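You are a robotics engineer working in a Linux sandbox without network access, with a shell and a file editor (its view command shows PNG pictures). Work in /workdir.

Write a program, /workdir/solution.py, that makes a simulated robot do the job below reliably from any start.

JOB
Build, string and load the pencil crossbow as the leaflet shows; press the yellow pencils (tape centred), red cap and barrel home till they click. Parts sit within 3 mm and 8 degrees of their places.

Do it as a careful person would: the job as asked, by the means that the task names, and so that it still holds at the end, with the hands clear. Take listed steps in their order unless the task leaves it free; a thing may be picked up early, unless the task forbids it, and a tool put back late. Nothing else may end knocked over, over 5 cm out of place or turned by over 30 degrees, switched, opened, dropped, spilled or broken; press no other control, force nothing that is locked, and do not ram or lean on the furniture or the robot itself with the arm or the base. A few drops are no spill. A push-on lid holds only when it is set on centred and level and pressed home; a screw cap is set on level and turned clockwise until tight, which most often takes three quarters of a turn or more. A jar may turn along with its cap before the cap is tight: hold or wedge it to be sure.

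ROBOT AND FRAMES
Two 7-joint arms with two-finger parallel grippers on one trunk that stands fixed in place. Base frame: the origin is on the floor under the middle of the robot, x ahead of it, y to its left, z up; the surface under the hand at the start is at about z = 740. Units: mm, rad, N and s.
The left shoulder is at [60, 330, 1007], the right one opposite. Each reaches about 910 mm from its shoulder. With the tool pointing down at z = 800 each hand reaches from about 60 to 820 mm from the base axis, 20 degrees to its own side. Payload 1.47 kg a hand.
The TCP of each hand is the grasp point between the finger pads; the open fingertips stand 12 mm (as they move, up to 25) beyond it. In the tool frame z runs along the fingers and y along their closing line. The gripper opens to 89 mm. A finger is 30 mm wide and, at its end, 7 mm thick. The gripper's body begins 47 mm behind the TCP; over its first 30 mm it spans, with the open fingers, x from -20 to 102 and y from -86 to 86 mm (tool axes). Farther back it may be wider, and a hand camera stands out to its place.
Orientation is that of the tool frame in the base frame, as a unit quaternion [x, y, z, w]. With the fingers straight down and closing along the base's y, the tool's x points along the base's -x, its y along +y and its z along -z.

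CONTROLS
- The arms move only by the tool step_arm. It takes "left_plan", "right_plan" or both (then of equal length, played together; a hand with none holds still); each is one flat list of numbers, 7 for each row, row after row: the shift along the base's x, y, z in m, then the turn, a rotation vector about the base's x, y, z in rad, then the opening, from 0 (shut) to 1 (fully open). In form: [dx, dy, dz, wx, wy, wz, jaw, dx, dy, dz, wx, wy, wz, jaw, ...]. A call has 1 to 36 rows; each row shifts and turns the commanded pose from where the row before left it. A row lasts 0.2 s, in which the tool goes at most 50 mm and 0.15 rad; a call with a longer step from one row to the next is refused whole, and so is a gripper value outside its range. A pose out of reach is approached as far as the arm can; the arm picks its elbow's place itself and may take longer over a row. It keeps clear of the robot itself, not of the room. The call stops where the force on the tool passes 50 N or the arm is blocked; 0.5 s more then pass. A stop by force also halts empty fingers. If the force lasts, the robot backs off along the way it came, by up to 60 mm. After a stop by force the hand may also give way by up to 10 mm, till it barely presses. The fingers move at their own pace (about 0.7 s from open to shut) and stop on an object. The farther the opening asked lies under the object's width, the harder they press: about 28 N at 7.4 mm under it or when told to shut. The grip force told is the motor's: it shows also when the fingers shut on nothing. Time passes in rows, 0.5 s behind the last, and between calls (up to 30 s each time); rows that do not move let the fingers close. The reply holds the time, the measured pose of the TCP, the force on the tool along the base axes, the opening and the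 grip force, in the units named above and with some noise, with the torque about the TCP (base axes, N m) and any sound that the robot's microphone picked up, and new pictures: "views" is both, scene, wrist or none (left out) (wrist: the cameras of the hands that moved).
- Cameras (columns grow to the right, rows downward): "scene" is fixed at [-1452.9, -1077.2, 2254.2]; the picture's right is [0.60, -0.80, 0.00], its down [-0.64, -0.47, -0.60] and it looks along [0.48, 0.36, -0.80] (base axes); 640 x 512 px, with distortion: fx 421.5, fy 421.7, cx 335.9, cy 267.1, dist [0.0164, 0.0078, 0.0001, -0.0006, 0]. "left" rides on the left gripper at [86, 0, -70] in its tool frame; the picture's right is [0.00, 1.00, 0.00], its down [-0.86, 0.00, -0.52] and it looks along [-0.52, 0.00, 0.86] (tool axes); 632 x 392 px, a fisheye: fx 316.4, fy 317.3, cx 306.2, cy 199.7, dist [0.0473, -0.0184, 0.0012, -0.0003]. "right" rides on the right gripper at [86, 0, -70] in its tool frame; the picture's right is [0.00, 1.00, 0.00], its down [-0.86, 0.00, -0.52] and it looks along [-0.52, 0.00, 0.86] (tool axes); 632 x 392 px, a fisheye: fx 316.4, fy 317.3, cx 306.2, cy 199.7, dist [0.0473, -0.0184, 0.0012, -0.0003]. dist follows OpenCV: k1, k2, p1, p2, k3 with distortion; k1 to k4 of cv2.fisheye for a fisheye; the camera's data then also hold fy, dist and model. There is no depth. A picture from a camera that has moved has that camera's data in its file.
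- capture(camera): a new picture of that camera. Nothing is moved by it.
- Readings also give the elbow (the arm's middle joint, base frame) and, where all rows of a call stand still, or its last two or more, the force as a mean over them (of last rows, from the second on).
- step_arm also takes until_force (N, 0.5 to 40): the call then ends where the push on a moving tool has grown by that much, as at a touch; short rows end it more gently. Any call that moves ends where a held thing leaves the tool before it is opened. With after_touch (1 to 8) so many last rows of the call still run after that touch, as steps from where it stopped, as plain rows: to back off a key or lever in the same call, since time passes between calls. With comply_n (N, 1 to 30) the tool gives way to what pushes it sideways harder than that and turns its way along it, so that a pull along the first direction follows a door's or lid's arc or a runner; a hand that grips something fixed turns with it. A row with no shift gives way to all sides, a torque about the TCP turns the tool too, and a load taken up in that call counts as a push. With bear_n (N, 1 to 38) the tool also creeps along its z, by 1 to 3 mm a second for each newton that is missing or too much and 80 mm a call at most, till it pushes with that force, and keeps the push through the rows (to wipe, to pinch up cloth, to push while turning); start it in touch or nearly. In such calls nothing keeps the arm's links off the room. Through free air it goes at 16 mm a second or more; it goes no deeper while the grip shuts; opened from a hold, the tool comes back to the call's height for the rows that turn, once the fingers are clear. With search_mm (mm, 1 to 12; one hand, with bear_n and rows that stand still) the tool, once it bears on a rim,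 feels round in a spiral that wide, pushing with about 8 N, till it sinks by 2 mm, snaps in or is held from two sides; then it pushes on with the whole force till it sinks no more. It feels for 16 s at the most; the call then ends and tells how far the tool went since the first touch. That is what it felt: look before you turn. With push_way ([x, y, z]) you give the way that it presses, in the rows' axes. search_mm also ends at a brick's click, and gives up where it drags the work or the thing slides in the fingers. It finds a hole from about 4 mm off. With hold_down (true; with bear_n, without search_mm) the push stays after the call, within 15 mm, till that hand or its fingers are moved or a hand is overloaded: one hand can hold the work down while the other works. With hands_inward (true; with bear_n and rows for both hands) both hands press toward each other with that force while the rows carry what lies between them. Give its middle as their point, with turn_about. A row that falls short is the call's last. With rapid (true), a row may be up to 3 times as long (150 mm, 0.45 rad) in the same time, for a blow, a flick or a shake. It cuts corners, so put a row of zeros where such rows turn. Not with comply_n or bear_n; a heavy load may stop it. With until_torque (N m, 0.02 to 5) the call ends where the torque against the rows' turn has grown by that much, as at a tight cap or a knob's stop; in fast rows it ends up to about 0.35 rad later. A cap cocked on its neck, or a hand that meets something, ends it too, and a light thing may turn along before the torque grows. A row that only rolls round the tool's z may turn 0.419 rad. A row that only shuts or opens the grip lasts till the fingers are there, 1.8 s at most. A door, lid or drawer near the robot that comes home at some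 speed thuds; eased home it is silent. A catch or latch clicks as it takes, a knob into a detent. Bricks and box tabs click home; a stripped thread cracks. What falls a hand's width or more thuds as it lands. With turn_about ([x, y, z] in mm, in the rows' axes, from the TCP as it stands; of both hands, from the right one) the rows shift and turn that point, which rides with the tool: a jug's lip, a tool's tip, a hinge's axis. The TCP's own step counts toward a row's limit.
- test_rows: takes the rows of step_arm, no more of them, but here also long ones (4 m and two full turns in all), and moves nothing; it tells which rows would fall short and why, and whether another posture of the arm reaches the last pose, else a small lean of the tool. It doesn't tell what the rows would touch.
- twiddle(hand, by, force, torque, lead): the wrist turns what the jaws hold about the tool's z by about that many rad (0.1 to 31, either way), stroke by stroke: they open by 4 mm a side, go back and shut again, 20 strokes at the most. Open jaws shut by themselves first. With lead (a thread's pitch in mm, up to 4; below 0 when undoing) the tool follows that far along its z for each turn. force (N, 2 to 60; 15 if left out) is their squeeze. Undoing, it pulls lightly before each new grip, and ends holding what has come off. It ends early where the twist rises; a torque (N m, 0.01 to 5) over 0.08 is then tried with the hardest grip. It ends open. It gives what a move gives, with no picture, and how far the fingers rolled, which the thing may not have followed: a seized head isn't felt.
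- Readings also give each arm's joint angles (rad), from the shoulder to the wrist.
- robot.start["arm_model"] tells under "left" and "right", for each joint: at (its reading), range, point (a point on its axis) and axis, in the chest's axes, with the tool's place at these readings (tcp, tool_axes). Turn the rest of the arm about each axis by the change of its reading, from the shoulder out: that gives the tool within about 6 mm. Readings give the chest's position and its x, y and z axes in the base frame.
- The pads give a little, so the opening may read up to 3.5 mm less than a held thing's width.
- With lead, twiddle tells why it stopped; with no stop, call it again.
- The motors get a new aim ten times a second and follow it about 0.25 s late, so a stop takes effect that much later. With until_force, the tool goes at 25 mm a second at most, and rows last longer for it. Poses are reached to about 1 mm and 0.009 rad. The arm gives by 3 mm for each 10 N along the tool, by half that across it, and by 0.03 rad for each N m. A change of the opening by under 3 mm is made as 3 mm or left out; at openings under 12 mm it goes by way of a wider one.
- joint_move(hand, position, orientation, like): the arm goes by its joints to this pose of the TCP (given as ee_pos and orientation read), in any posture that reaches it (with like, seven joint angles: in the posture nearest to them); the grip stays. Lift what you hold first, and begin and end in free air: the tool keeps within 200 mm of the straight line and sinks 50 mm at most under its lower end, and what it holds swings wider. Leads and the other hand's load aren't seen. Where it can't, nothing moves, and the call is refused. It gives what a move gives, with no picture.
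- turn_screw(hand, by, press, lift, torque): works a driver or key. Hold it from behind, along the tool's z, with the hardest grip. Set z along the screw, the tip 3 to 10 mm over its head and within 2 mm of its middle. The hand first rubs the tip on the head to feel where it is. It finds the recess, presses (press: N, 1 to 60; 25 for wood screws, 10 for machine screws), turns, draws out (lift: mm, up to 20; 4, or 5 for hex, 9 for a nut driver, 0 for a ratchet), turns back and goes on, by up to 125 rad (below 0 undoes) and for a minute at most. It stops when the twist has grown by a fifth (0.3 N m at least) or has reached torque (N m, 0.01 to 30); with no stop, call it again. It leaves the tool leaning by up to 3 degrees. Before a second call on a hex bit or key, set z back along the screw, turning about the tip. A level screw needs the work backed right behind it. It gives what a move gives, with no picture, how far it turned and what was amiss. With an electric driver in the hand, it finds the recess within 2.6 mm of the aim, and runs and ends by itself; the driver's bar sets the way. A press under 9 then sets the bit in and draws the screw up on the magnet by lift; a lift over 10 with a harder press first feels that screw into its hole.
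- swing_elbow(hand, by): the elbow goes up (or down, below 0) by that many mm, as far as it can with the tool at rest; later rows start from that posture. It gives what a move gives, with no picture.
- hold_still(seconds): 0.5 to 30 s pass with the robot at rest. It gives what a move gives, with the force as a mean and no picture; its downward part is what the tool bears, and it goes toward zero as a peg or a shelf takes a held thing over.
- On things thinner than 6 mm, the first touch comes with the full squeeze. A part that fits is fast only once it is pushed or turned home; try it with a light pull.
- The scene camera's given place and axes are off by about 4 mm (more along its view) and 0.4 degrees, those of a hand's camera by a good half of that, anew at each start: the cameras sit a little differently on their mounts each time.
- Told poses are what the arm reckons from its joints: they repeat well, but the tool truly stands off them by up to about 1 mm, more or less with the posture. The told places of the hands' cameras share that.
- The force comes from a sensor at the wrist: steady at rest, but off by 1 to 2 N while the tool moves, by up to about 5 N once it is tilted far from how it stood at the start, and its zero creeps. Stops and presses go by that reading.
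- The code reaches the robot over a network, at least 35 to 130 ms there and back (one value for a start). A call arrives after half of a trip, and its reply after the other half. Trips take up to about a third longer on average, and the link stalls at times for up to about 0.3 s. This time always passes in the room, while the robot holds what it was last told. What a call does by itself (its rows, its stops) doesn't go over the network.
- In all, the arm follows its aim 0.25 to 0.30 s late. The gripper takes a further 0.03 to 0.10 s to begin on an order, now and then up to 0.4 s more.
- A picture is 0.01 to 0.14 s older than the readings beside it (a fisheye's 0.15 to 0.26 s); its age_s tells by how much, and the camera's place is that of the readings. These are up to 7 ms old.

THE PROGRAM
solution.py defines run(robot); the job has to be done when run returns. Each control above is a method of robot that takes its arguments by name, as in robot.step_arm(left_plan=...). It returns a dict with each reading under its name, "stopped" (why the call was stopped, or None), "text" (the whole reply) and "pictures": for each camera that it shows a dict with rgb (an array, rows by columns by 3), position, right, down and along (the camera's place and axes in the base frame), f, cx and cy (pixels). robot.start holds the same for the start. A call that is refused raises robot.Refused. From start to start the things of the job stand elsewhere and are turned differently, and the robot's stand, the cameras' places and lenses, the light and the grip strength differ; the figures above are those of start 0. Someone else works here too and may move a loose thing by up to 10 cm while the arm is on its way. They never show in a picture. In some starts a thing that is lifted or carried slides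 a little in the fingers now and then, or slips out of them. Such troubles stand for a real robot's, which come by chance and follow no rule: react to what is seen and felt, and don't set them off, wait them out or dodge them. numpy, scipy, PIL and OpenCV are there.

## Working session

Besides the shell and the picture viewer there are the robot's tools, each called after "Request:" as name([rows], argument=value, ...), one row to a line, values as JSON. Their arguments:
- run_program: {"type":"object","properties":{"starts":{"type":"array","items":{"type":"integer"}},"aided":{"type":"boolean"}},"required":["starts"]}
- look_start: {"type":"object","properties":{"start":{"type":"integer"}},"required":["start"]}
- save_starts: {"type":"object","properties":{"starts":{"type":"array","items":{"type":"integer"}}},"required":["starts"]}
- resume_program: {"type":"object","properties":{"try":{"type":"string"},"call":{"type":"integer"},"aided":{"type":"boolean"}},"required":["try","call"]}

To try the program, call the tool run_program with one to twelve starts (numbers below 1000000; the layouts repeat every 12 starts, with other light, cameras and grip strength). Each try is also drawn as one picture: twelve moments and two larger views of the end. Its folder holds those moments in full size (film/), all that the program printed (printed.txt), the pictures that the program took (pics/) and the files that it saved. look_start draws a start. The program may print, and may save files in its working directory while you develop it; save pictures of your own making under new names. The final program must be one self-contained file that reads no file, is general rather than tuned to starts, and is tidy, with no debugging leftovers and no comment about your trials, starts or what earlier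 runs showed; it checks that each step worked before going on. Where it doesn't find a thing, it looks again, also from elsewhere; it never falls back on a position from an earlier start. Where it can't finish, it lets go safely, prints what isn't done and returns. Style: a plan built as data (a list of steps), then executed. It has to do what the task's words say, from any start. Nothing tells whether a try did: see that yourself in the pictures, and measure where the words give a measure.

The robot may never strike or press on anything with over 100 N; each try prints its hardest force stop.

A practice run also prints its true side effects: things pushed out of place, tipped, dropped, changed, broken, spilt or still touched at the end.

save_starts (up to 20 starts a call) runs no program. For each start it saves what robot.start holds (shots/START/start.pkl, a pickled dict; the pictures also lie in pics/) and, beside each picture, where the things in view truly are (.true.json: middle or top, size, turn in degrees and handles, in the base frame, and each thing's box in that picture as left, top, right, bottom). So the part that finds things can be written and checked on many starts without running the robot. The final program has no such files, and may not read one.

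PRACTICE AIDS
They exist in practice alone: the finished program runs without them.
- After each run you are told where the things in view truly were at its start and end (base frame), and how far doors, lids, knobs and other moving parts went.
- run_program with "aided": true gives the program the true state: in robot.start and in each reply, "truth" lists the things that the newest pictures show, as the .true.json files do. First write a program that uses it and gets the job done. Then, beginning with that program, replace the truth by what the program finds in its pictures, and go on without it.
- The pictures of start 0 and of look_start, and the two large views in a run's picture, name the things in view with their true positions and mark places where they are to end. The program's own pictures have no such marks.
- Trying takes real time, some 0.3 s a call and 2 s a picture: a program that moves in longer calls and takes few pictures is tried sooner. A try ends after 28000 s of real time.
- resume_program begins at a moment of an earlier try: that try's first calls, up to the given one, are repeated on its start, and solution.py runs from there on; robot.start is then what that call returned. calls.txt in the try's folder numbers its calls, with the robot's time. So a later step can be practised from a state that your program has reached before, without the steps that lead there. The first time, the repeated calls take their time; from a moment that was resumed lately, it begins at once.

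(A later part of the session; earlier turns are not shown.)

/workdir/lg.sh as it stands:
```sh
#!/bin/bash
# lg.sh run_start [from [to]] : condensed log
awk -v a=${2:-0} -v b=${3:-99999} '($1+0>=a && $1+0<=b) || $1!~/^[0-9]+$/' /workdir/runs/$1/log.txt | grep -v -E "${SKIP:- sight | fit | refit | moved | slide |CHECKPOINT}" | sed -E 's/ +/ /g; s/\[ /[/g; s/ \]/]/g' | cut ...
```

Request:
run_program(starts=[120,121,122,123,124,125,126,127,128,129,130,131], aided=true)

```text
start 120: the program ran to its end; ended at 1842 s after 1460 calls; force stops 0; side effects: none; picture: runs/025_start120/film.png
truly, at the start (base frame, mm): crossbow jig middle [391.0, 184.0, 774.0], turned -94.0 degrees; stock pencil middle [384.0, 457.0, 765.0], turned 2.0 degrees; stock pencil middle [385.0, 417.0, 765.0], turned 2.0 degrees; cross saddle middle [350.0, -268.0, 750.0], turned -61.0 degrees; wound band middle [530.0, 201.0, 746.0], turned -32.0 degrees; wound band middle [405.0, -88.0, 755.0], turned -90.0 degrees; banded clothes peg middle [334.0, -55.0, 763.0], turned 116.0 degrees; string tip middle [333.0, 23.0, 751.0], turned 16.0 degrees; string tip middle [350.0, -7.0, 763.0], turned 101.0 degrees; eraser-tipped dart middle [320.0, 375.0, 766.0], turned -178.0 degrees; taped pencil middle [382.0, 537.0, 765.0], turned -88.0 degrees; taped pencil middle [383.0, 497.0, 765.0], turned -88.0 degrees; cross cap middle [551.0, -160.0, 754.0], turned 111.0 degrees; short barrel middle [447.0, 378.0, 765.0], turned 2.0 degrees; clip board middle [400.0, -103.0, 750.0], turned -90.0 degrees; bowstring middle [327.0, 5.0, 753.0]
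truly, at the end (base frame, mm): crossbow jig middle [424.0, 170.0, 774.0], turned -79.0 degrees; stock pencil middle [417.0, 187.0, 804.0], turned -79.0 degrees; stock pencil middle [425.0, 188.0, 804.0], turned -79.0 degrees; wound band middle [308.0, -163.0, 755.0], turned 87.0 degrees; wound band middle [430.0, -57.0, 755.0], turned 101.0 degrees; banded clothes peg middle [334.0, -55.0, 763.0], turned 116.0 degrees; string tip middle [333.0, 23.0, 751.0], turned 16.0 degrees; string tip middle [350.0, -7.0, 763.0], turned 101.0 degrees; eraser-tipped dart middle [320.0, 375.0, 766.0], turned -178.0 degrees; taped pencil middle [432.0, 130.0, 797.0], turned -79.0 degrees; taped pencil middle [434.0, 122.0, 797.0], turned -79.0 degrees; cross cap middle [437.0, 107.0, 810.0], turned -79.0 degrees; short barrel middle [447.0, 378.0, 765.0], turned 2.0 degrees; pencil board middle [374.0, 456.0, 753.0], turned -88.0 degrees
565 FAILURE the right band does not go on thread_on>mount>enter
776 FAILURE the jig is not where it was thread_on>verify>examine
1027 FAILURE the right band does not go on thread_on>mount>enter
1253 FAILURE the right band does not go on thread_on>mount>enter
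1444 FAILURE the right band does not go on thread_on>mount>enter
Stopped because the right band does not go on. Not done: thread_on right band; thread_on left band; thread_on peg; straighten right tip; lay barrel; press barrel; first_tip right tip; confirm right band; second_tip left tip; confirm left band; check_string left tip; load dart; confirm right tip; confirm peg
calls 1460 cpu 104

start 121: the program ran to its end; ended at 1630 s after 1212 calls; force stops 0; side effects: none; picture: runs/025_start121/film.png
truly, at the start (base frame, mm): crossbow jig middle [515.0, 84.0, 774.0], turned -91.0 degrees; stock pencil middle [516.0, 369.0, 765.0], turned 16.0 degrees; stock pencil middle [527.0, 331.0, 765.0], turned 16.0 degrees; cross saddle middle [354.0, -292.0, 759.0], turned 41.0 degrees; wound band middle [644.0, 39.0, 746.0], turned 162.0 degrees; wound band middle [505.0, -188.0, 755.0], turned -90.0 degrees; banded clothes peg middle [432.0, -175.0, 763.0], turned 34.0 degrees; string tip middle [565.0, -117.0, 764.0], turned -109.0 degrees; string tip middle [591.0, -126.0, 763.0], turned 82.0 degrees; eraser-tipped dart middle [474.0, 275.0, 766.0], turned -164.0 degrees; taped pencil middle [495.0, 447.0, 765.0], turned -74.0 degrees; taped pencil middle [506.0, 408.0, 765.0], turned -74.0 degrees; cross cap middle [374.0, -365.0, 748.0], turned -178.0 degrees; short barrel middle [596.0, 308.0, 765.0], turned 16.0 degrees; bowstring middle [573.0, -111.0, 759.0]; clip board middle [500.0, -203.0, 750.0], turned -90.0 degrees
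truly, at the end (base frame, mm): crossbow jig middle [515.0, 84.0, 774.0], turned -91.0 degrees; stock pencil middle [511.0, 102.0, 804.0], turned -91.0 degrees; stock pencil middle [519.0, 102.0, 804.0], turned -91.0 degrees; cross saddle middle [514.0, 39.0, 798.0], turned 89.0 degrees; wound band middle [461.0, 40.0, 796.0], turned 89.0 degrees; wound band middle [569.0, 38.0, 796.0], turned -91.0 degrees; banded clothes peg middle [516.0, 187.0, 811.0], turned -91.0 degrees; string tip middle [435.0, 40.0, 804.0], turned -91.0 degrees; string tip middle [592.0, 37.0, 804.0], turned 89.0 degrees; eraser-tipped dart middle [513.0, -19.0, 814.0], turned -90.0 degrees; taped pencil middle [514.0, 43.0, 797.0], turned -91.0 degrees; taped pencil middle [514.0, 35.0, 797.0], turned -91.0 degrees; cross cap middle [514.0, 20.0, 810.0], turned -91.0 degrees; short barrel middle [513.0, -10.0, 815.0], turned -91.0 degrees; pencil board middle [507.0, 367.0, 753.0], turned -74.0 degrees
429 FAILURE the band is not where it was thread_on>mount>fetch>pick>last_look
The crossbow is built, strung and loaded.
calls 1212 cpu 279

start 122: the program ran to its end; ended at 814 s after 688 calls; force stops 0; side effects: none; picture: runs/025_start122/film.png
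truly, at the start (base frame, mm): crossbow jig middle [472.0, 41.0, 774.0], turned -93.0 degrees; stock pencil middle [484.0, 309.0, 765.0], turned 7.0 degrees; stock pencil middle [489.0, 270.0, 765.0], turned 7.0 degrees; cross saddle middle [613.0, -85.0, 750.0], turned -12.0 degrees; wound band middle [307.0, -100.0, 746.0], turned -178.0 degrees; wound band middle [455.0, -238.0, 755.0], turned -90.0 degrees; banded clothes peg middle [505.0, -317.0, 758.0], turned -27.0 degrees; string tip middle [658.0, -323.0, 750.0], turned 111.0 degrees; string tip middle [646.0, -377.0, 748.0], turned 127.0 degrees; eraser-tipped dart middle [429.0, 221.0, 766.0], turned -173.0 degrees; taped pencil middle [474.0, 389.0, 765.0], turned -83.0 degrees; taped pencil middle [479.0, 349.0, 765.0], turned -83.0 degrees; cross cap middle [339.0, -424.0, 748.0], turned -28.0 degrees; short barrel middle [554.0, 237.0, 765.0], turned 7.0 degrees; pencil board middle [474.0, 308.0, 753.0], turned -83.0 degrees; clip board middle [450.0, -253.0, 750.0], turned -90.0 degrees
truly, at the end (base frame, mm): crossbow jig middle [465.0, 36.0, 774.0], turned -96.0 degrees; stock pencil middle [463.0, 56.0, 804.0], turned -96.0 degrees; stock pencil middle [471.0, 56.0, 804.0], turned -96.0 degrees; cross saddle middle [461.0, -8.0, 798.0], turned -6.0 degrees; wound band middle [408.0, -3.0, 796.0], turned -96.0 degrees; wound band middle [549.0, -17.0, 796.0], turned -94.0 degrees; banded clothes peg middle [505.0, -317.0, 758.0], turned -27.0 degrees; string tip middle [658.0, -323.0, 750.0], turned 111.0 degrees; string tip middle [646.0, -377.0, 748.0], turned 127.0 degrees; eraser-tipped dart middle [429.0, 221.0, 766.0], turned -173.0 degrees; taped pencil middle [461.0, -4.0, 797.0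], turned -96.0 degrees; taped pencil middle [460.0, -12.0, 797.0], turned -96.0 degrees; cross cap middle [459.0, -27.0, 810.0], turned -96.0 degrees; short barrel middle [554.0, 237.0, 765.0], turned 7.0 degrees; pencil board middle [474.0, 308.0, 753.0], turned -83.0 degrees; clip board middle [450.0, -253.0, 750.0], turned -90.0 degrees
553 FAILURE the jig is not where it was thread_on>verify>examine
604 FAILURE the left band is not in its place thread_on>verify
619 FAILURE the left band is not in its place thread_on>verify
669 FAILURE the left band is not in its place thread_on>verify
684 FAILURE the left band is not in its place thread_on>verify
Stopped because the left band is not in its place. Not done: thread_on left band; thread_on peg; straighten right tip; lay barrel; press barrel; first_tip right tip; confirm right band; second_tip left tip; confirm left band; check_string left tip; load dart; confirm right tip; confirm peg
calls 688 cpu 91

start 123: the program ran to its end; ended at 1509 s after 1160 calls; force stops 0; side effects: none; picture: runs/025_start123/film.png
truly, at the start (base frame, mm): crossbow jig middle [531.0, 130.0, 774.0], turned -76.0 degrees; stock pencil middle [494.0, 421.0, 765.0], turned 2.0 degrees; stock pencil middle [495.0, 381.0, 765.0], turned 2.0 degrees; cross saddle middle [690.0, -257.0, 750.0], turned 95.0 degrees; wound band middle [610.0, -324.0, 746.0], turned 137.0 degrees; wound band middle [498.0, -127.0, 755.0], turned -92.0 degrees; banded clothes peg middle [350.0, -219.0, 763.0], turned -49.0 degrees; string tip middle [523.0, -112.0, 763.0], turned 56.0 degrees; string tip middle [587.0, -170.0, 757.0], turned 18.0 degrees; eraser-tipped dart middle [430.0, 339.0, 766.0], turned -178.0 degrees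; taped pencil middle [491.0, 501.0, 765.0], turned -88.0 degrees; taped pencil middle [492.0, 461.0, 765.0], turned -88.0 degrees; cross cap middle [577.0, -67.0, 757.0], turned -91.0 degrees; short barrel middle [556.0, 342.0, 765.0], turned 2.0 degrees; clip board middle [493.0, -142.0, 750.0], turned -92.0 degrees; bowstring middle [544.0, -155.0, 753.0]
truly, at the end (base frame, mm): crossbow jig middle [531.0, 130.0, 774.0], turned -76.0 degrees; stock pencil middle [523.0, 146.0, 804.0], turned -76.0 degrees; stock pencil middle [530.0, 148.0, 804.0], turned -76.0 degrees; cross saddle middle [542.0, 87.0, 798.0], turned 105.0 degrees; wound band middle [594.0, 100.0, 796.0], turned 104.0 degrees; wound band middle [490.0, 73.0, 796.0], turned -75.0 degrees; banded clothes peg middle [506.0, 231.0, 811.0], turned -75.0 degrees; string tip middle [618.0, 106.0, 804.0], turned 104.0 degrees; string tip middle [466.0, 67.0, 804.0], turned -76.0 degrees; eraser-tipped dart middle [556.0, 29.0, 814.0], turned -75.0 degrees; taped pencil middle [541.0, 90.0, 797.0], turned -76.0 degrees; taped pencil middle [543.0, 82.0, 797.0], turned -75.0 degrees; cross cap middle [546.0, 68.0, 810.0], turned -75.0 degrees; short barrel middle [554.0, 39.0, 815.0], turned -76.0 degrees; pencil board middle [484.0, 421.0, 753.0], turned -88.0 degrees
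1035 FAILURE the dart slipped out of the fingers load>mount>fetch>pick>check_load
1057 FAILURE the dart slipped out of the fingers load>mount>fetch>pick>check_load
The crossbow is built, strung and loaded.
calls 1160 cpu 183

start 124: the program ran to its end; ended at 1625 s after 1217 calls; force stops 0; side effects: none; picture: runs/025_start124/film.png
truly, at the start (base frame, mm): crossbow jig middle [445.0, 134.0, 774.0], turned -95.0 degrees; stock pencil middle [437.0, 396.0, 765.0], turned 3.0 degrees; stock pencil middle [439.0, 356.0, 765.0], turned 3.0 degrees; cross saddle middle [430.0, -296.0, 758.0], turned -127.0 degrees; wound band middle [307.0, 218.0, 746.0], turned 77.0 degrees; wound band middle [438.0, -167.0, 755.0], turned -89.0 degrees; banded clothes peg middle [336.0, -249.0, 763.0], turned 1.0 degrees; string tip middle [552.0, 13.0, 751.0], turned -65.0 degrees; string tip middle [406.0, -11.0, 751.0], turned -111.0 degrees; eraser-tipped dart middle [374.0, 313.0, 766.0], turned -177.0 degrees; taped pencil middle [433.0, 476.0, 765.0], turned -87.0 degrees; taped pencil middle [435.0, 436.0, 765.0], turned -87.0 degrees; cross cap middle [736.0, -222.0, 748.0], turned 124.0 degrees; short barrel middle [501.0, 318.0, 765.0], turned 3.0 degrees; clip board middle [433.0, -182.0, 750.0], turned -89.0 degrees; bowstring middle [479.0, -15.0, 743.0]
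truly, at the end (base frame, mm): crossbow jig middle [445.0, 133.0, 774.0], turned -95.0 degrees; stock pencil middle [443.0, 152.0, 804.0], turned -95.0 degrees; stock pencil middle [451.0, 151.0, 804.0], turned -95.0 degrees; cross saddle middle [442.0, 89.0, 798.0], turned -95.0 degrees; wound band middle [389.0, 93.0, 796.0], turned 85.0 degrees; wound band middle [496.0, 84.0, 796.0], turned -95.0 degrees; banded clothes peg middle [454.0, 237.0, 811.0], turned -95.0 degrees; string tip middle [520.0, 82.0, 804.0], turned 85.0 degrees; string tip middle [363.0, 95.0, 804.0], turned -95.0 degrees; eraser-tipped dart middle [437.0, 30.0, 814.0], turned -95.0 degrees; taped pencil middle [442.0, 93.0, 797.0], turned -95.0 degrees; taped pencil middle [441.0, 85.0, 797.0], turned -95.0 degrees; cross cap middle [440.0, 70.0, 810.0], turned -95.0 degrees; short barrel middle [438.0, 40.0, 815.0], turned -95.0 degrees; pencil board middle [427.0, 395.0, 753.0], turned -87.0 degrees
493 FAILURE the band is not where it was thread_on>mount>fetch>pick>last_look
The crossbow is built, strung and loaded.
calls 1217 cpu 178

start 125: the program ran to its end; ended at 1612 s after 1171 calls; force stops 0; side effects: none; picture: runs/025_start125/film.png
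truly, at the start (base frame, mm): crossbow jig middle [622.0, 65.0, 774.0], turned -89.0 degrees; stock pencil middle [633.0, 360.0, 765.0], turned 10.0 degrees; stock pencil middle [640.0, 321.0, 765.0], turned 10.0 degrees; cross saddle middle [781.0, -32.0, 750.0], turned 25.0 degrees; wound band middle [528.0, -211.0, 755.0], turned -11.0 degrees; wound band middle [581.0, -189.0, 755.0], turned -94.0 degrees; banded clothes peg middle [634.0, -353.0, 750.0], turned -180.0 degrees; string tip middle [626.0, -81.0, 751.0], turned -23.0 degrees; string tip middle [552.0, -74.0, 753.0], turned -10.0 degrees; eraser-tipped dart middle [581.0, 270.0, 766.0], turned -170.0 degrees; taped pencil middle [618.0, 439.0, 765.0], turned -80.0 degrees; taped pencil middle [626.0, 400.0, 765.0], turned -80.0 degrees; cross cap middle [677.0, -189.0, 757.0], turned 40.0 degrees; short barrel middle [706.0, 291.0, 765.0], turned 10.0 degrees; clip board middle [575.0, -204.0, 750.0], turned -94.0 degrees; bowstring middle [589.0, -61.0, 760.0]
truly, at the end (base frame, mm): crossbow jig middle [620.0, 63.0, 774.0], turned -90.0 degrees; stock pencil middle [616.0, 81.0, 804.0], turned -91.0 degrees; stock pencil middle [625.0, 81.0, 804.0], turned -91.0 degrees; cross saddle middle [620.0, 18.0, 798.0], turned 90.0 degrees; wound band middle [675.0, 17.0, 796.0], turned 90.0 degrees; wound band middle [567.0, 18.0, 796.0], turned -90.0 degrees; banded clothes peg middle [622.0, 166.0, 811.0], turned -91.0 degrees; string tip middle [699.0, 17.0, 804.0], turned 90.0 degrees; string tip middle [541.0, 18.0, 804.0], turned -90.0 degrees; eraser-tipped dart middle [620.0, -41.0, 814.0], turned -91.0 degrees; taped pencil middle [620.0, 22.0, 797.0], turned -90.0 degrees; taped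 pencil middle [620.0, 13.0, 797.0], turned -90.0 degrees; cross cap middle [620.0, -1.0, 810.0], turned -90.0 degrees; short barrel middle [619.0, -31.0, 815.0], turned -91.0 degrees
The crossbow is built, strung and loaded.
calls 1171 cpu 188

start 126: the program ran to its end; ended at 1462 s after 1124 calls; force stops 0; side effects: none; picture: runs/025_start126/film.png
truly, at the start (base frame, mm): crossbow jig middle [482.0, 93.0, 774.0], turned -91.0 degrees; stock pencil middle [485.0, 366.0, 765.0], turned 7.0 degrees; stock pencil middle [490.0, 327.0, 765.0], turned 7.0 degrees; cross saddle middle [431.0, -72.0, 755.0], turned -92.0 degrees; wound band middle [357.0, 76.0, 746.0], turned 101.0 degrees; wound band middle [436.0, -179.0, 755.0], turned -93.0 degrees; banded clothes peg middle [517.0, -216.0, 763.0], turned 68.0 degrees; string tip middle [369.0, -90.0, 766.0], turned 132.0 degrees; string tip middle [355.0, -235.0, 763.0], turned 129.0 degrees; eraser-tipped dart middle [430.0, 279.0, 766.0], turned -173.0 degrees; taped pencil middle [475.0, 446.0, 765.0], turned -83.0 degrees; taped pencil middle [480.0, 406.0, 765.0], turned -83.0 degrees; cross cap middle [677.0, -305.0, 748.0], turned -110.0 degrees; short barrel middle [555.0, 294.0, 765.0], turned 7.0 degrees; bowstring middle [362.0, -162.0, 775.0]; pencil board middle [475.0, 365.0, 753.0], turned -83.0 degrees
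truly, at the end (base frame, mm): crossbow jig middle [482.0, 92.0, 774.0], turned -91.0 degrees; stock pencil middle [478.0, 110.0, 804.0], turned -91.0 degrees; stock pencil middle [486.0, 110.0, 804.0], turned -91.0 degrees; cross saddle middle [480.0, 47.0, 798.0], turned -91.0 degrees; wound band middle [428.0, 48.0, 796.0], turned 89.0 degrees; wound band middle [534.0, 46.0, 796.0], turned -91.0 degrees; banded clothes peg middle [484.0, 196.0, 811.0], turned -91.0 degrees; string tip middle [402.0, 49.0, 804.0], turned -91.0 degrees; string tip middle [559.0, 46.0, 804.0], turned 89.0 degrees; eraser-tipped dart middle [479.0, -12.0, 814.0], turned -90.0 degrees; taped pencil middle [481.0, 51.0, 797.0], turned -91.0 degrees; taped pencil middle [481.0, 43.0, 797.0], turned -91.0 degrees; cross cap middle [480.0, 29.0, 810.0], turned -91.0 degrees; short barrel middle [480.0, -2.0, 815.0], turned -91.0 degrees; pencil board middle [476.0, 364.0, 753.0], turned -83.0 degrees
The crossbow is built, strung and loaded.
calls 1124 cpu 203

start 127: the program ran to its end; ended at 1550 s after 1145 calls; force stops 0; side effects: none; picture: runs/025_start127/film.png
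truly, at the start (base frame, mm): crossbow jig middle [444.0, 185.0, 774.0], turned -85.0 degrees; stock pencil middle [450.0, 474.0, 765.0], turned -6.0 degrees; stock pencil middle [445.0, 434.0, 765.0], turned -6.0 degrees; cross saddle middle [506.0, -166.0, 759.0], turned -63.0 degrees; wound band middle [266.0, 1.0, 746.0], turned -93.0 degrees; wound band middle [429.0, -76.0, 755.0], turned -92.0 degrees; banded clothes peg middle [364.0, -261.0, 754.0], turned -32.0 degrees; string tip middle [562.0, 81.0, 752.0], turned 5.0 degrees; string tip middle [547.0, 50.0, 748.0], turned -37.0 degrees; eraser-tipped dart middle [375.0, 402.0, 766.0], turned 174.0 degrees; taped pencil middle [459.0, 553.0, 765.0], turned -96.0 degrees; taped pencil middle [454.0, 514.0, 765.0], turned -96.0 degrees; cross cap middle [607.0, 247.0, 748.0], turned -153.0 degrees; short barrel middle [500.0, 387.0, 765.0], turned -6.0 degrees; clip board middle [424.0, -91.0, 750.0], turned -92.0 degrees; bowstring middle [564.0, 94.0, 751.0]
truly, at the end (base frame, mm): crossbow jig middle [444.0, 185.0, 774.0], turned -85.0 degrees; stock pencil middle [439.0, 203.0, 804.0], turned -86.0 degrees; stock pencil middle [447.0, 204.0, 804.0], turned -86.0 degrees; wound band middle [266.0, 1.0, 746.0], turned -93.0 degrees; wound band middle [393.0, 136.0, 796.0], turned -86.0 degrees; banded clothes peg middle [364.0, -261.0, 754.0], turned -32.0 degrees; string tip middle [562.0, 81.0, 752.0], turned 5.0 degrees; string tip middle [547.0, 50.0, 748.0], turned -37.0 degrees; eraser-tipped dart middle [375.0, 402.0, 766.0], turned 173.0 degrees; taped pencil middle [447.0, 144.0, 797.0], turned -86.0 degrees; taped pencil middle [448.0, 136.0, 797.0], turned -86.0 degrees; cross cap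 middle [449.0, 121.0, 810.0], turned -85.0 degrees; short barrel middle [500.0, 387.0, 765.0], turned -6.0 degrees; pencil board middle [440.0, 475.0, 753.0], turned -96.0 degrees
594 FAILURE the left hand found no way to its aim thread_on>locate>study>inspect>travel
754 FAILURE no band was found thread_on>locate
956 FAILURE no band was found thread_on>locate
1123 FAILURE the band is not where it was thread_on>mount>fetch>restage>pick>last_look
1141 FAILURE the band is not where it was thread_on>mount>fetch>restage>pick>last_look
Stopped because the band is not where it was. Not done: thread_on left band; thread_on peg; straighten right tip; lay barrel; press barrel; first_tip right tip; confirm right band; second_tip left tip; confirm left band; check_string left tip; load dart; confirm right tip; confirm peg
calls 1145 cpu 337

start 128: the program ran to its end; ended at 1851 s after 1373 calls; force stops 5, the hardest at 79 N; side effects: none; picture: runs/025_start128/film.png
truly, at the start (base frame, mm): crossbow jig middle [394.0, 36.0, 774.0], turned -97.0 degrees; stock pencil middle [394.0, 326.0, 765.0], turned 5.0 degrees; stock pencil middle [397.0, 286.0, 765.0], turned 5.0 degrees; cross saddle middle [403.0, -379.0, 756.0], turned -106.0 degrees; wound band middle [553.0, 83.0, 746.0], turned -82.0 degrees; wound band middle [396.0, -246.0, 755.0], turned -92.0 degrees; banded clothes peg middle [292.0, -184.0, 763.0], turned 158.0 degrees; string tip middle [340.0, -236.0, 767.0], turned -149.0 degrees; string tip middle [313.0, -251.0, 765.0], turned 147.0 degrees; eraser-tipped dart middle [334.0, 240.0, 766.0], turned -175.0 degrees; taped pencil middle [387.0, 405.0, 765.0], turned -85.0 degrees; taped pencil middle [390.0, 366.0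, 765.0], turned -85.0 degrees; cross cap middle [504.0, -180.0, 757.0], turned 164.0 degrees; short barrel middle [460.0, 250.0, 765.0], turned 5.0 degrees; bowstring middle [330.0, -254.0, 758.0]; clip board middle [391.0, -261.0, 750.0], turned -92.0 degrees
truly, at the end (base frame, mm): crossbow jig middle [394.0, 36.0, 774.0], turned -97.0 degrees; stock pencil middle [393.0, 54.0, 804.0], turned -97.0 degrees; stock pencil middle [401.0, 53.0, 804.0], turned -97.0 degrees; cross saddle middle [389.0, -9.0, 798.0], turned -7.0 degrees; wound band middle [335.0, -2.0, 796.0], turned -98.0 degrees; wound band middle [442.0, -15.0, 796.0], turned -96.0 degrees; banded clothes peg middle [407.0, 139.0, 811.0], turned -97.0 degrees; string tip middle [311.0, 0.0, 804.0], turned -97.0 degrees; string tip middle [343.0, 130.0, 780.0], turned 164.0 degrees; eraser-tipped dart middle [334.0, 240.0, 766.0], turned -175.0 degrees; taped pencil middle [390.0, -5.0, 797.0], turned -97.0 degrees; taped pencil middle [389.0, -13.0, 797.0], turned -97.0 degrees; cross cap middle [387.0, -28.0, 810.0], turned -97.0 degrees; short barrel middle [383.0, -58.0, 815.0], turned -97.0 degrees; pencil board middle [384.0, 325.0, 753.0], turned -85.0 degrees; clip board middle [391.0, -261.0, 750.0], turned -92.0 degrees
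1090 FAILURE a hand ran into something second_tip>mount>hold_jig>play>take
1149 FAILURE a hand ran into something second_tip>mount>hold_jig>play>take
1207 FAILURE a hand ran into something second_tip>mount>hold_jig>play>take
1296 FAILURE a hand ran into something second_tip>mount>hold_jig>play>take
1352 FAILURE a hand ran into something second_tip>mount>hold_jig>play>take
Stopped because a hand ran into something. Not done: second_tip left tip; confirm left band; check_string left tip; load dart; confirm right tip; confirm peg
calls 1373 cpu 272

start 129: the program ran to its end; ended at 1515 s after 1157 calls; force stops 0; side effects: none; picture: runs/025_start129/film.png
truly, at the start (base frame, mm): crossbow jig middle [481.0, 129.0, 774.0], turned -83.0 degrees; stock pencil middle [469.0, 426.0, 765.0], turned 8.0 degrees; stock pencil middle [474.0, 387.0, 765.0], turned 8.0 degrees; cross saddle middle [646.0, 34.0, 750.0], turned 79.0 degrees; wound band middle [410.0, -318.0, 746.0], turned -127.0 degrees; wound band middle [455.0, -138.0, 755.0], turned -90.0 degrees; banded clothes peg middle [304.0, 12.0, 754.0], turned -125.0 degrees; string tip middle [651.0, -227.0, 751.0], turned 15.0 degrees; string tip middle [553.0, -239.0, 763.0], turned 61.0 degrees; eraser-tipped dart middle [414.0, 338.0, 766.0], turned -172.0 degrees; taped pencil middle [457.0, 506.0, 765.0], turned -82.0 degrees; taped pencil middle [463.0, 466.0, 765.0], turned -82.0 degrees; cross cap middle [574.0, -294.0, 750.0], turned -56.0 degrees; short barrel middle [539.0, 355.0, 765.0], turned 8.0 degrees; clip board middle [450.0, -153.0, 750.0], turned -90.0 degrees; pencil board middle [459.0, 425.0, 753.0], turned -82.0 degrees
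truly, at the end (base frame, mm): crossbow jig middle [481.0, 129.0, 774.0], turned -83.0 degrees; stock pencil middle [474.0, 146.0, 804.0], turned -82.0 degrees; stock pencil middle [483.0, 147.0, 804.0], turned -82.0 degrees; cross saddle middle [487.0, 84.0, 798.0], turned 97.0 degrees; wound band middle [540.0, 91.0, 796.0], turned -83.0 degrees; wound band middle [435.0, 77.0, 796.0], turned -82.0 degrees; banded clothes peg middle [467.0, 231.0, 811.0], turned -82.0 degrees; string tip middle [409.0, 74.0, 804.0], turned -83.0 degrees; string tip middle [565.0, 94.0, 804.0], turned 97.0 degrees; eraser-tipped dart middle [495.0, 27.0, 814.0], turned -82.0 degrees; taped pencil middle [486.0, 88.0, 797.0], turned -83.0 degrees; taped pencil middle [487.0, 80.0, 797.0], turned -83.0 degrees; cross cap middle [489.0, 65.0, 810.0], turned -83.0 degrees; short barrel middle [493.0, 36.0, 815.0], turned -82.0 degrees; pencil board middle [459.0, 425.0, 753.0], turned -82.0 degrees
The crossbow is built, strung and loaded.
calls 1157 cpu 158

start 130: the program ran to its end; ended at 2460 s after 1717 calls; force stops 0; side effects: none; picture: runs/025_start130/film.png
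truly, at the start (base frame, mm): crossbow jig middle [476.0, 135.0, 774.0], turned -88.0 degrees; stock pencil middle [479.0, 429.0, 765.0], turned 12.0 degrees; stock pencil middle [487.0, 390.0, 765.0], turned 12.0 degrees; cross saddle middle [290.0, -185.0, 759.0], turned 113.0 degrees; wound band middle [378.0, -338.0, 746.0], turned 87.0 degrees; wound band middle [434.0, -128.0, 755.0], turned -88.0 degrees; banded clothes peg middle [634.0, -228.0, 754.0], turned 80.0 degrees; string tip middle [588.0, -70.0, 763.0], turned -113.0 degrees; string tip middle [573.0, -159.0, 763.0], turned 171.0 degrees; eraser-tipped dart middle [431.0, 336.0, 766.0], turned -168.0 degrees; taped pencil middle [462.0, 507.0, 765.0], turned -78.0 degrees; taped pencil middle [470.0, 468.0, 765.0], turned -78.0 degrees; cross cap middle [309.0, -261.0, 753.0], turned -157.0 degrees; short barrel middle [555.0, 362.0, 765.0], turned 12.0 degrees; clip board middle [429.0, -144.0, 750.0], turned -88.0 degrees; bowstring middle [555.0, -105.0, 764.0]
truly, at the end (base frame, mm): crossbow jig middle [476.0, 135.0, 774.0], turned -88.0 degrees; stock pencil middle [471.0, 153.0, 804.0], turned -89.0 degrees; stock pencil middle [479.0, 153.0, 804.0], turned -89.0 degrees; cross saddle middle [477.0, 90.0, 798.0], turned -178.0 degrees; wound band middle [530.0, 91.0, 796.0], turned 92.0 degrees; wound band middle [423.0, 88.0, 796.0], turned -88.0 degrees; banded clothes peg middle [473.0, 238.0, 811.0], turned -88.0 degrees; string tip middle [556.0, 92.0, 804.0], turned 92.0 degrees; string tip middle [398.0, 87.0, 804.0], turned -88.0 degrees; eraser-tipped dart middle [479.0, 32.0, 814.0], turned -89.0 degrees; taped pencil middle [477.0, 94.0, 797.0], turned -88.0 degrees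; taped pencil middle [477.0, 86.0, 797.0], turned -88.0 degrees; cross cap middle [477.0, 71.0, 810.0], turned -88.0 degrees; short barrel middle [478.0, 41.0, 815.0], turned -88.0 degrees; pencil board middle [469.0, 427.0, 753.0], turned -78.0 degrees
215 FAILURE the yellow slipped out of the fingers lay>travel><genexpr>>glide><genexpr>>follow>check_load
451 FAILURE the band slipped out of the fingers thread_on>mount>travel><genexpr>>glide><genexpr>>follow>check_load
The crossbow is built, strung and loaded.
calls 1717 cpu 418

start 131: the program ran to its end; ended at 1589 s after 1217 calls; force stops 0; side effects: none; picture: runs/025_start131/film.png
truly, at the start (base frame, mm): crossbow jig middle [415.0, 72.0, 774.0], turned -90.0 degrees; stock pencil middle [406.0, 356.0, 765.0], turned 14.0 degrees; stock pencil middle [416.0, 317.0, 765.0], turned 14.0 degrees; cross saddle middle [565.0, 37.0, 750.0], turned -160.0 degrees; wound band middle [259.0, 42.0, 746.0], turned 103.0 degrees; wound band middle [400.0, -193.0, 755.0], turned -90.0 degrees; banded clothes peg middle [336.0, -309.0, 763.0], turned 174.0 degrees; string tip middle [381.0, -163.0, 763.0], turned 20.0 degrees; string tip middle [395.0, -107.0, 765.0], turned 132.0 degrees; eraser-tipped dart middle [362.0, 262.0, 766.0], turned -166.0 degrees; taped pencil middle [387.0, 433.0, 765.0], turned -76.0 degrees; taped pencil middle [396.0, 395.0, 765.0], turned -76.0 degrees; cross cap middle [653.0, -225.0, 748.0], turned -166.0 degrees; short barrel middle [485.0, 292.0, 765.0], turned 14.0 degrees; bowstring middle [398.0, -115.0, 760.0]; clip board middle [395.0, -208.0, 750.0], turned -90.0 degrees
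truly, at the end (base frame, mm): crossbow jig middle [413.0, 68.0, 774.0], turned -91.0 degrees; stock pencil middle [409.0, 86.0, 804.0], turned -91.0 degrees; stock pencil middle [417.0, 86.0, 804.0], turned -91.0 degrees; wound band middle [358.0, 24.0, 796.0], turned 89.0 degrees; wound band middle [464.0, 22.0, 796.0], turned -91.0 degrees; banded clothes peg middle [415.0, 172.0, 811.0], turned -91.0 degrees; string tip middle [490.0, 21.0, 804.0], turned 89.0 degrees; string tip middle [333.0, 25.0, 804.0], turned -91.0 degrees; eraser-tipped dart middle [411.0, -35.0, 814.0], turned -91.0 degrees; taped pencil middle [412.0, 27.0, 797.0], turned -91.0 degrees; taped pencil middle [411.0, 19.0, 797.0], turned -91.0 degrees; cross cap middle [411.0, 4.0, 810.0], turned -91.0 degrees; short barrel middle [410.0, -26.0, 815.0], turned -91.0 degrees; pencil board middle [397.0, 353.0, 753.0], turned -76.0 degrees; clip board middle [395.0, -208.0, 750.0], turned -90.0 degrees
550 FAILURE the jig is not where it was thread_on>verify>examine
The crossbow is built, strung and loaded.
calls 1217 cpu 203
```

```bash
cd /workdir; cp -r src bak/src_g; n=$(grep "STEP thread_on right band" runs/025_start120/log.txt | head -1 | awk '{print $1}'); SKIP=" sight | fit |CHECKPOINT" ./lg.sh 025_start120 $n 780 | cut -c1-140 | awk '/ slide /{c++; if(c>14 && c%6) next} {print}' | head -120
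```

```text
 382 refit jig 0.74 1064
 382 moved jig [0.11 0.2 -0. -0. 0. 0.05]
 382 verify cap [-0.26 0.27 -0.05 0.19 -0.13 0.1] [0.75, 0.75] [2.18, 2.18] ERR [0.37 -0.61 0.19] true yaw -94.0 tilt 0
 382 STEP thread_on right band 0 460.1
 393 refit jig 0.68 979
 393 moved jig [0.14 -0.65 0. 0. 0. -0.01]
 393 studied band [530.35 201.38 746.56] tilt 180.0 yaw -122.3 0.72 ERR [0.35 0.38 0.56] true yaw -32.0 tilt 0
 393 choose band 3956 1142 67 19 right cost 1.71 w 21.8 open 32.8 drop 0.0 tip [-3.3 0. -2.09] lean 8>7 yaw -122>-4 seatcost 0.0
 397 last look [-0.12 -0.33 -0. -0.01 -0. 0.02] 0.66 0.72
 404 picked [0.06 -0.13 -0.35 -0.21 0.24 0.07] opening 20.9 width 21.8 force [0.1 0.3 0.1]
 408 hold 3.7 [-150. 50. 29.72] [451.72 290.3 793.51 -0.2 0.16 0. -135.]
 415 held [-0.01 -0.22 0.04 0.06 0.18 -0.07] [-9.6 -0.4 21.5]
 416 refit jig 0.61 407
 416 moved jig [-0.49 1.64 -0. 0. 0. 0.16]
 416 in hand [0.64 0.01 -0.05 -0. 0.03 0.] 0.59 slid [-1.02 0. 0.08 0. -23.78 -0.01] 0.61 ERR [1.23 0.21 -0.08] true yaw 86.0 tilt 1
 416 guides -0.19 [0.02 0.03] [0.64, 0.34]
 421 touch [-0.58 -0.08 0.16 -0.01 0.23 0.24] True
 429 slide [-44.28 0.1 -0.44 0.1 0.11 0.24] F [0. 0. 0.] M [0.03 -0.01 0.01]
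 430 slide [-42.58 0.21 0.16 0.1 0.11 0.24] F [-0.2 -0.01 -0.3] M [0.01 -0.04 0.01]
 431 slide [-41.81 0.66 0.26 0.1 0.11 0.24] F [-0.2 -0.01 0.1] M [0.02 -0.04 0.01]
 432 slide [-41.27 0.1 -0.54 0.1 0.11 0.24] F [-0.01 0.2 -0.1] M [0. -0.01 0.01]
 433 slide [-40.09 0.37 -0.24 0.1 0.11 0.24] F [-0.33 0.38 -0.3] M [-0.03 -0.05 0.]
 434 slide [-39.62 0.2 -0.34 0.1 0.23 0.24] F [-1.72 0.19 -0.3] M [-0.07 0.03 0.02]
 435 slide [-39.35 -0.03 -0.44 0.22 0.35 0.34] F [-2.55 0.74 -0.8] M [-0.02 0.08 0.03]
 436 slide [-39.37 0.23 -0.54 0.1 0.34 0.35] F [-3.56 -0.73 0.2] M [0.01 0.05 0.01]
 437 slide [-39.33 0.33 -0.64 0.11 0.46 0.47] F [-4.55 -0.99 0.6] M [-0.04 0.1 0.02]
 438 slide [-39.22 0.25 -0.64 0.12 0.46 0.58] F [-5.76 -0.87 0.7] M [-0.04 0.1 0.03]
 438 jammed 0 0
 445 slide [-43.78 0.08 0.37 0.23 -0.12 0.23] F [0. 0. 0.] M [-0.02 -0.01 0.01]
 446 slide [-42.61 0.55 0.47 0.23 -0.12 0.23] F [-0.21 0.09 0.] M [-0.04 -0.02 0.]
 447 slide [-40.91 0.56 0.67 0.23 -0.12 0.23] F [-0.1 -0.01 -0.1] M [-0.02 -0.03 0.01]
 448 slide [-40.57 0.08 0.67 0.23 -0.12 0.23] F [-0.39 -0.13 0.] M [0.03 0.01 0.01]
 452 slide [-39.11 0.07 -0.34 0.19 0.23 -0.11] F [-4.27 -0.68 -0.6] M [0.02 0.08 0.02]
 454 jammed 0 0.7
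 464 slide [-41.54 0.54 -0.94 -0.02 0.45 0.24] F [-0.12 0.29 -0.1] M [-0.02 -0.03 0.02]
 470 slide [-38.95 0.12 -1.14 -0.02 0.8 0.47] F [-5.65 -0.97 1.5] M [0.05 0.06 -0.]
 470 jammed 0 -0.7
 482 slide [-39.5 0.57 -0.34 -0.02 0.34 0.24] F [-1.9 -1.63 0.4] M [-0.01 0.03 -0.02]
 486 jammed 0.8 0
 494 slide [-43.41 -0.97 -0.04 0.07 0.11 -0.33] F [0.19 0.11 0.1] M [0.01 -0.02 0.02]
 500 slide [-38.76 -0.76 -0.54 0.07 0.23 -0.22] F [-2.35 0.75 0.3] M [0.02 0.06 0.04]
 502 jammed -0.8 0
 512 slide [-40.59 0.25 1.26 -0.12 0.11 0.37] F [-1.22 0.22 0.4] M [0.03 0.07 0.02]
 518 slide [-37.7 -0.86 -0.14 -0.35 0.33 0.38] F [-4.84 -1.01 -0.3] M [0.01 0.08 -0.]
 519 jammed 0 1.4
 530 slide [-39.27 0.06 -0.93 0.22 -0.11 0.11] F [-0.11 0.19 0.4] M [0.04 -0.03 0.01]
 534 jammed 0 -1.4
 542 slide [-43.52 1.34 0.16 -0.15 -0.01 -0.21] F [-1.2 -0.08 0.2] M [-0.02 0.02 -0.05]
 546 jammed 1.5 0
 554 slide [-42.82 -0.9 -0.33 -0.12 -0.12 0.25] F [-0.11 0.19 0.3] M [0.05 -0.06 0.]
 560 slide [-37.62 -1.57 -0.34 -0.12 -0.01 0.25] F [-1.14 0.63 -0.2] M [0.09 0.01 0.01]
 563 jammed -1.5 0
 565 FAILURE the right band does not go on thread_on>mount>enter
 565 STEP thread_on right band 1 697.3
 579 lowered [-0.18 -0.18 -0.37 0.35 -0.11 -0.02] touch
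 591 refit tray 0.69 358
 591 moved tray [0.44 1.61 0. 0. -0. -0.02]
 591 studied band [405.63 -88.06 755.19] tilt 180.0 yaw 0.2 0.65 ERR [0.63 -0.06 0.19] true yaw -90.0 tilt 0
 591 choose band 3956 2224 98 16 right cost 1.17 w 21.8 open 32.8 drop 0.0 tip [-3. 0. -4.] lean 0>0 yaw -180>176 seatcost 0.0
 597 last look [-0.61 0.36 -0. -0.01 0.01 -0.01] 0.47 0.65
 602 picked [-0.07 -0.08 0.08 0.23 0. 0.01] opening 20.9 width 21.8 force [-0.2 -0.4 -0.6]
 606 hold 3.2 [-150. 50. 29.7] [453.02 290.81 793.5 -0.2 0.17 0. -135.]
 612 held [0.39 0.86 -0.36 0.4 0.27 0.15] [-8.4 -0.2 19.6]
 613 refit jig 0.66 268
 613 moved jig [0.79 0.08 0. 0. 0. 0.07]
 613 in hand [-0.85 -0.05 -0.02 -0. -0.04 -0.] 0.63 slid [-3.79 0.06 -3.36 0. -1.78 0.01] 0.72 ERR [-0.08 -0.14 -0.33] true yaw -94.0 tilt 1
 613 guides -0.25 [0.14 -0.07] [0.61, 0.29]
 618 touch [-0.81 0.19 0.23 -0.35 -0.04 0.17] True
 628 slide [-41.76 -0.58 0.47 0.23 -0.37 -0.06] F [0.11 -0.19 0.4] M [0.07 -0.04 0.02]
 634 slide [-38.77 -0.73 -0.74 0.1 -0.02 0.06] F [-4.56 -0.79 0.8] M [0. 0.11 0.01]
 636 jammed 0 0
 646 slide [-41.02 -0.29 -0.23 -0.23 -0.26 0.17] F [0.05 -0.8 -0.4] M [0.05 0. 0.01]
 652 slide [-38.2 -1.05 -0.44 -0.36 0.08 0.29] F [-5.93 -1.28 1.] M [0.01 0.08 -0.03]
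 652 jammed 0 0.7
 664 slide [-39.44 -0.31 -1.14 -0.01 0.09 0.17] F [-0.55 -0.74 0.] M [0.08 0.07 0.01]
 668 jammed 0 -0.7
 676 slide [-43.45 0.6 0.45 -0.13 0.2 0.06] F [-0.97 -0.46 0.1] M [0.03 0.11 -0.04]
 682 slide [-39.87 0.24 0.65 -0.36 0.3 0.06] F [-3.8 -1.64 1.5] M [0. 0.13 -0.08]
 684 jammed 0.8 0
 694 slide [-40.49 -0.94 -0.65 0.32 0.33 0.17] F [-0.09 -0.11 0.3] M [0.04 0.02 0.03]
 700 slide [-37.73 -1.61 -0.86 0.2 0.55 0.29] F [-4.61 -1.59 0.7] M [0.04 0.12 -0.01]
 701 jammed -0.8 0
 712 slide [-39.67 -0.25 1.57 -0.35 -0.15 0.06] F [-0.11 -1.41 -0.5] M [0.03 0.03 -0.03]
 716 jammed 0 1.4
 724 slide [-43.03 0.09 -1.94 0.33 -0.02 0.06] F [-1.09 -0.27 -0.2] M [0.06 0.09 -0.]
 730 slide [-38.67 -0.58 -1.75 0.21 0.21 0.06] F [-3.3 -1.71 0.4] M [0.05 0.1 -0.03]
 732 jammed 0 -1.4
 742 slide [-42.75 0.68 -0.26 -0.25 0.42 -0.4] F [-2.08 -2.03 0.1] M [0.14 0.13 -0.05]
 748 slide [-37.4 -3.78 -0.66 -0.49 0.53 -0.52] F [-2.92 -4.59 0.4] M [0.05 0.19 -0.11]
 754 slide [-25.85 -7.31 0.84 -0.37 0.53 -0.52] F [-1.96 -3.83 0.3] M [0.08 0.18 -0.08]
 760 slide [-4.51 -16.85 0.64 -1.07 0.74 -0.86] F [-6.11 -11.21 2.1] M [-0.1 0.23 -0.24]
 762 refit jig 0.11 364
 776 refit jig 0.05 607
 776 FAILURE the jig is not where it was thread_on>verify>examine
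 776 STEP thread_on right band 2 971.8
```

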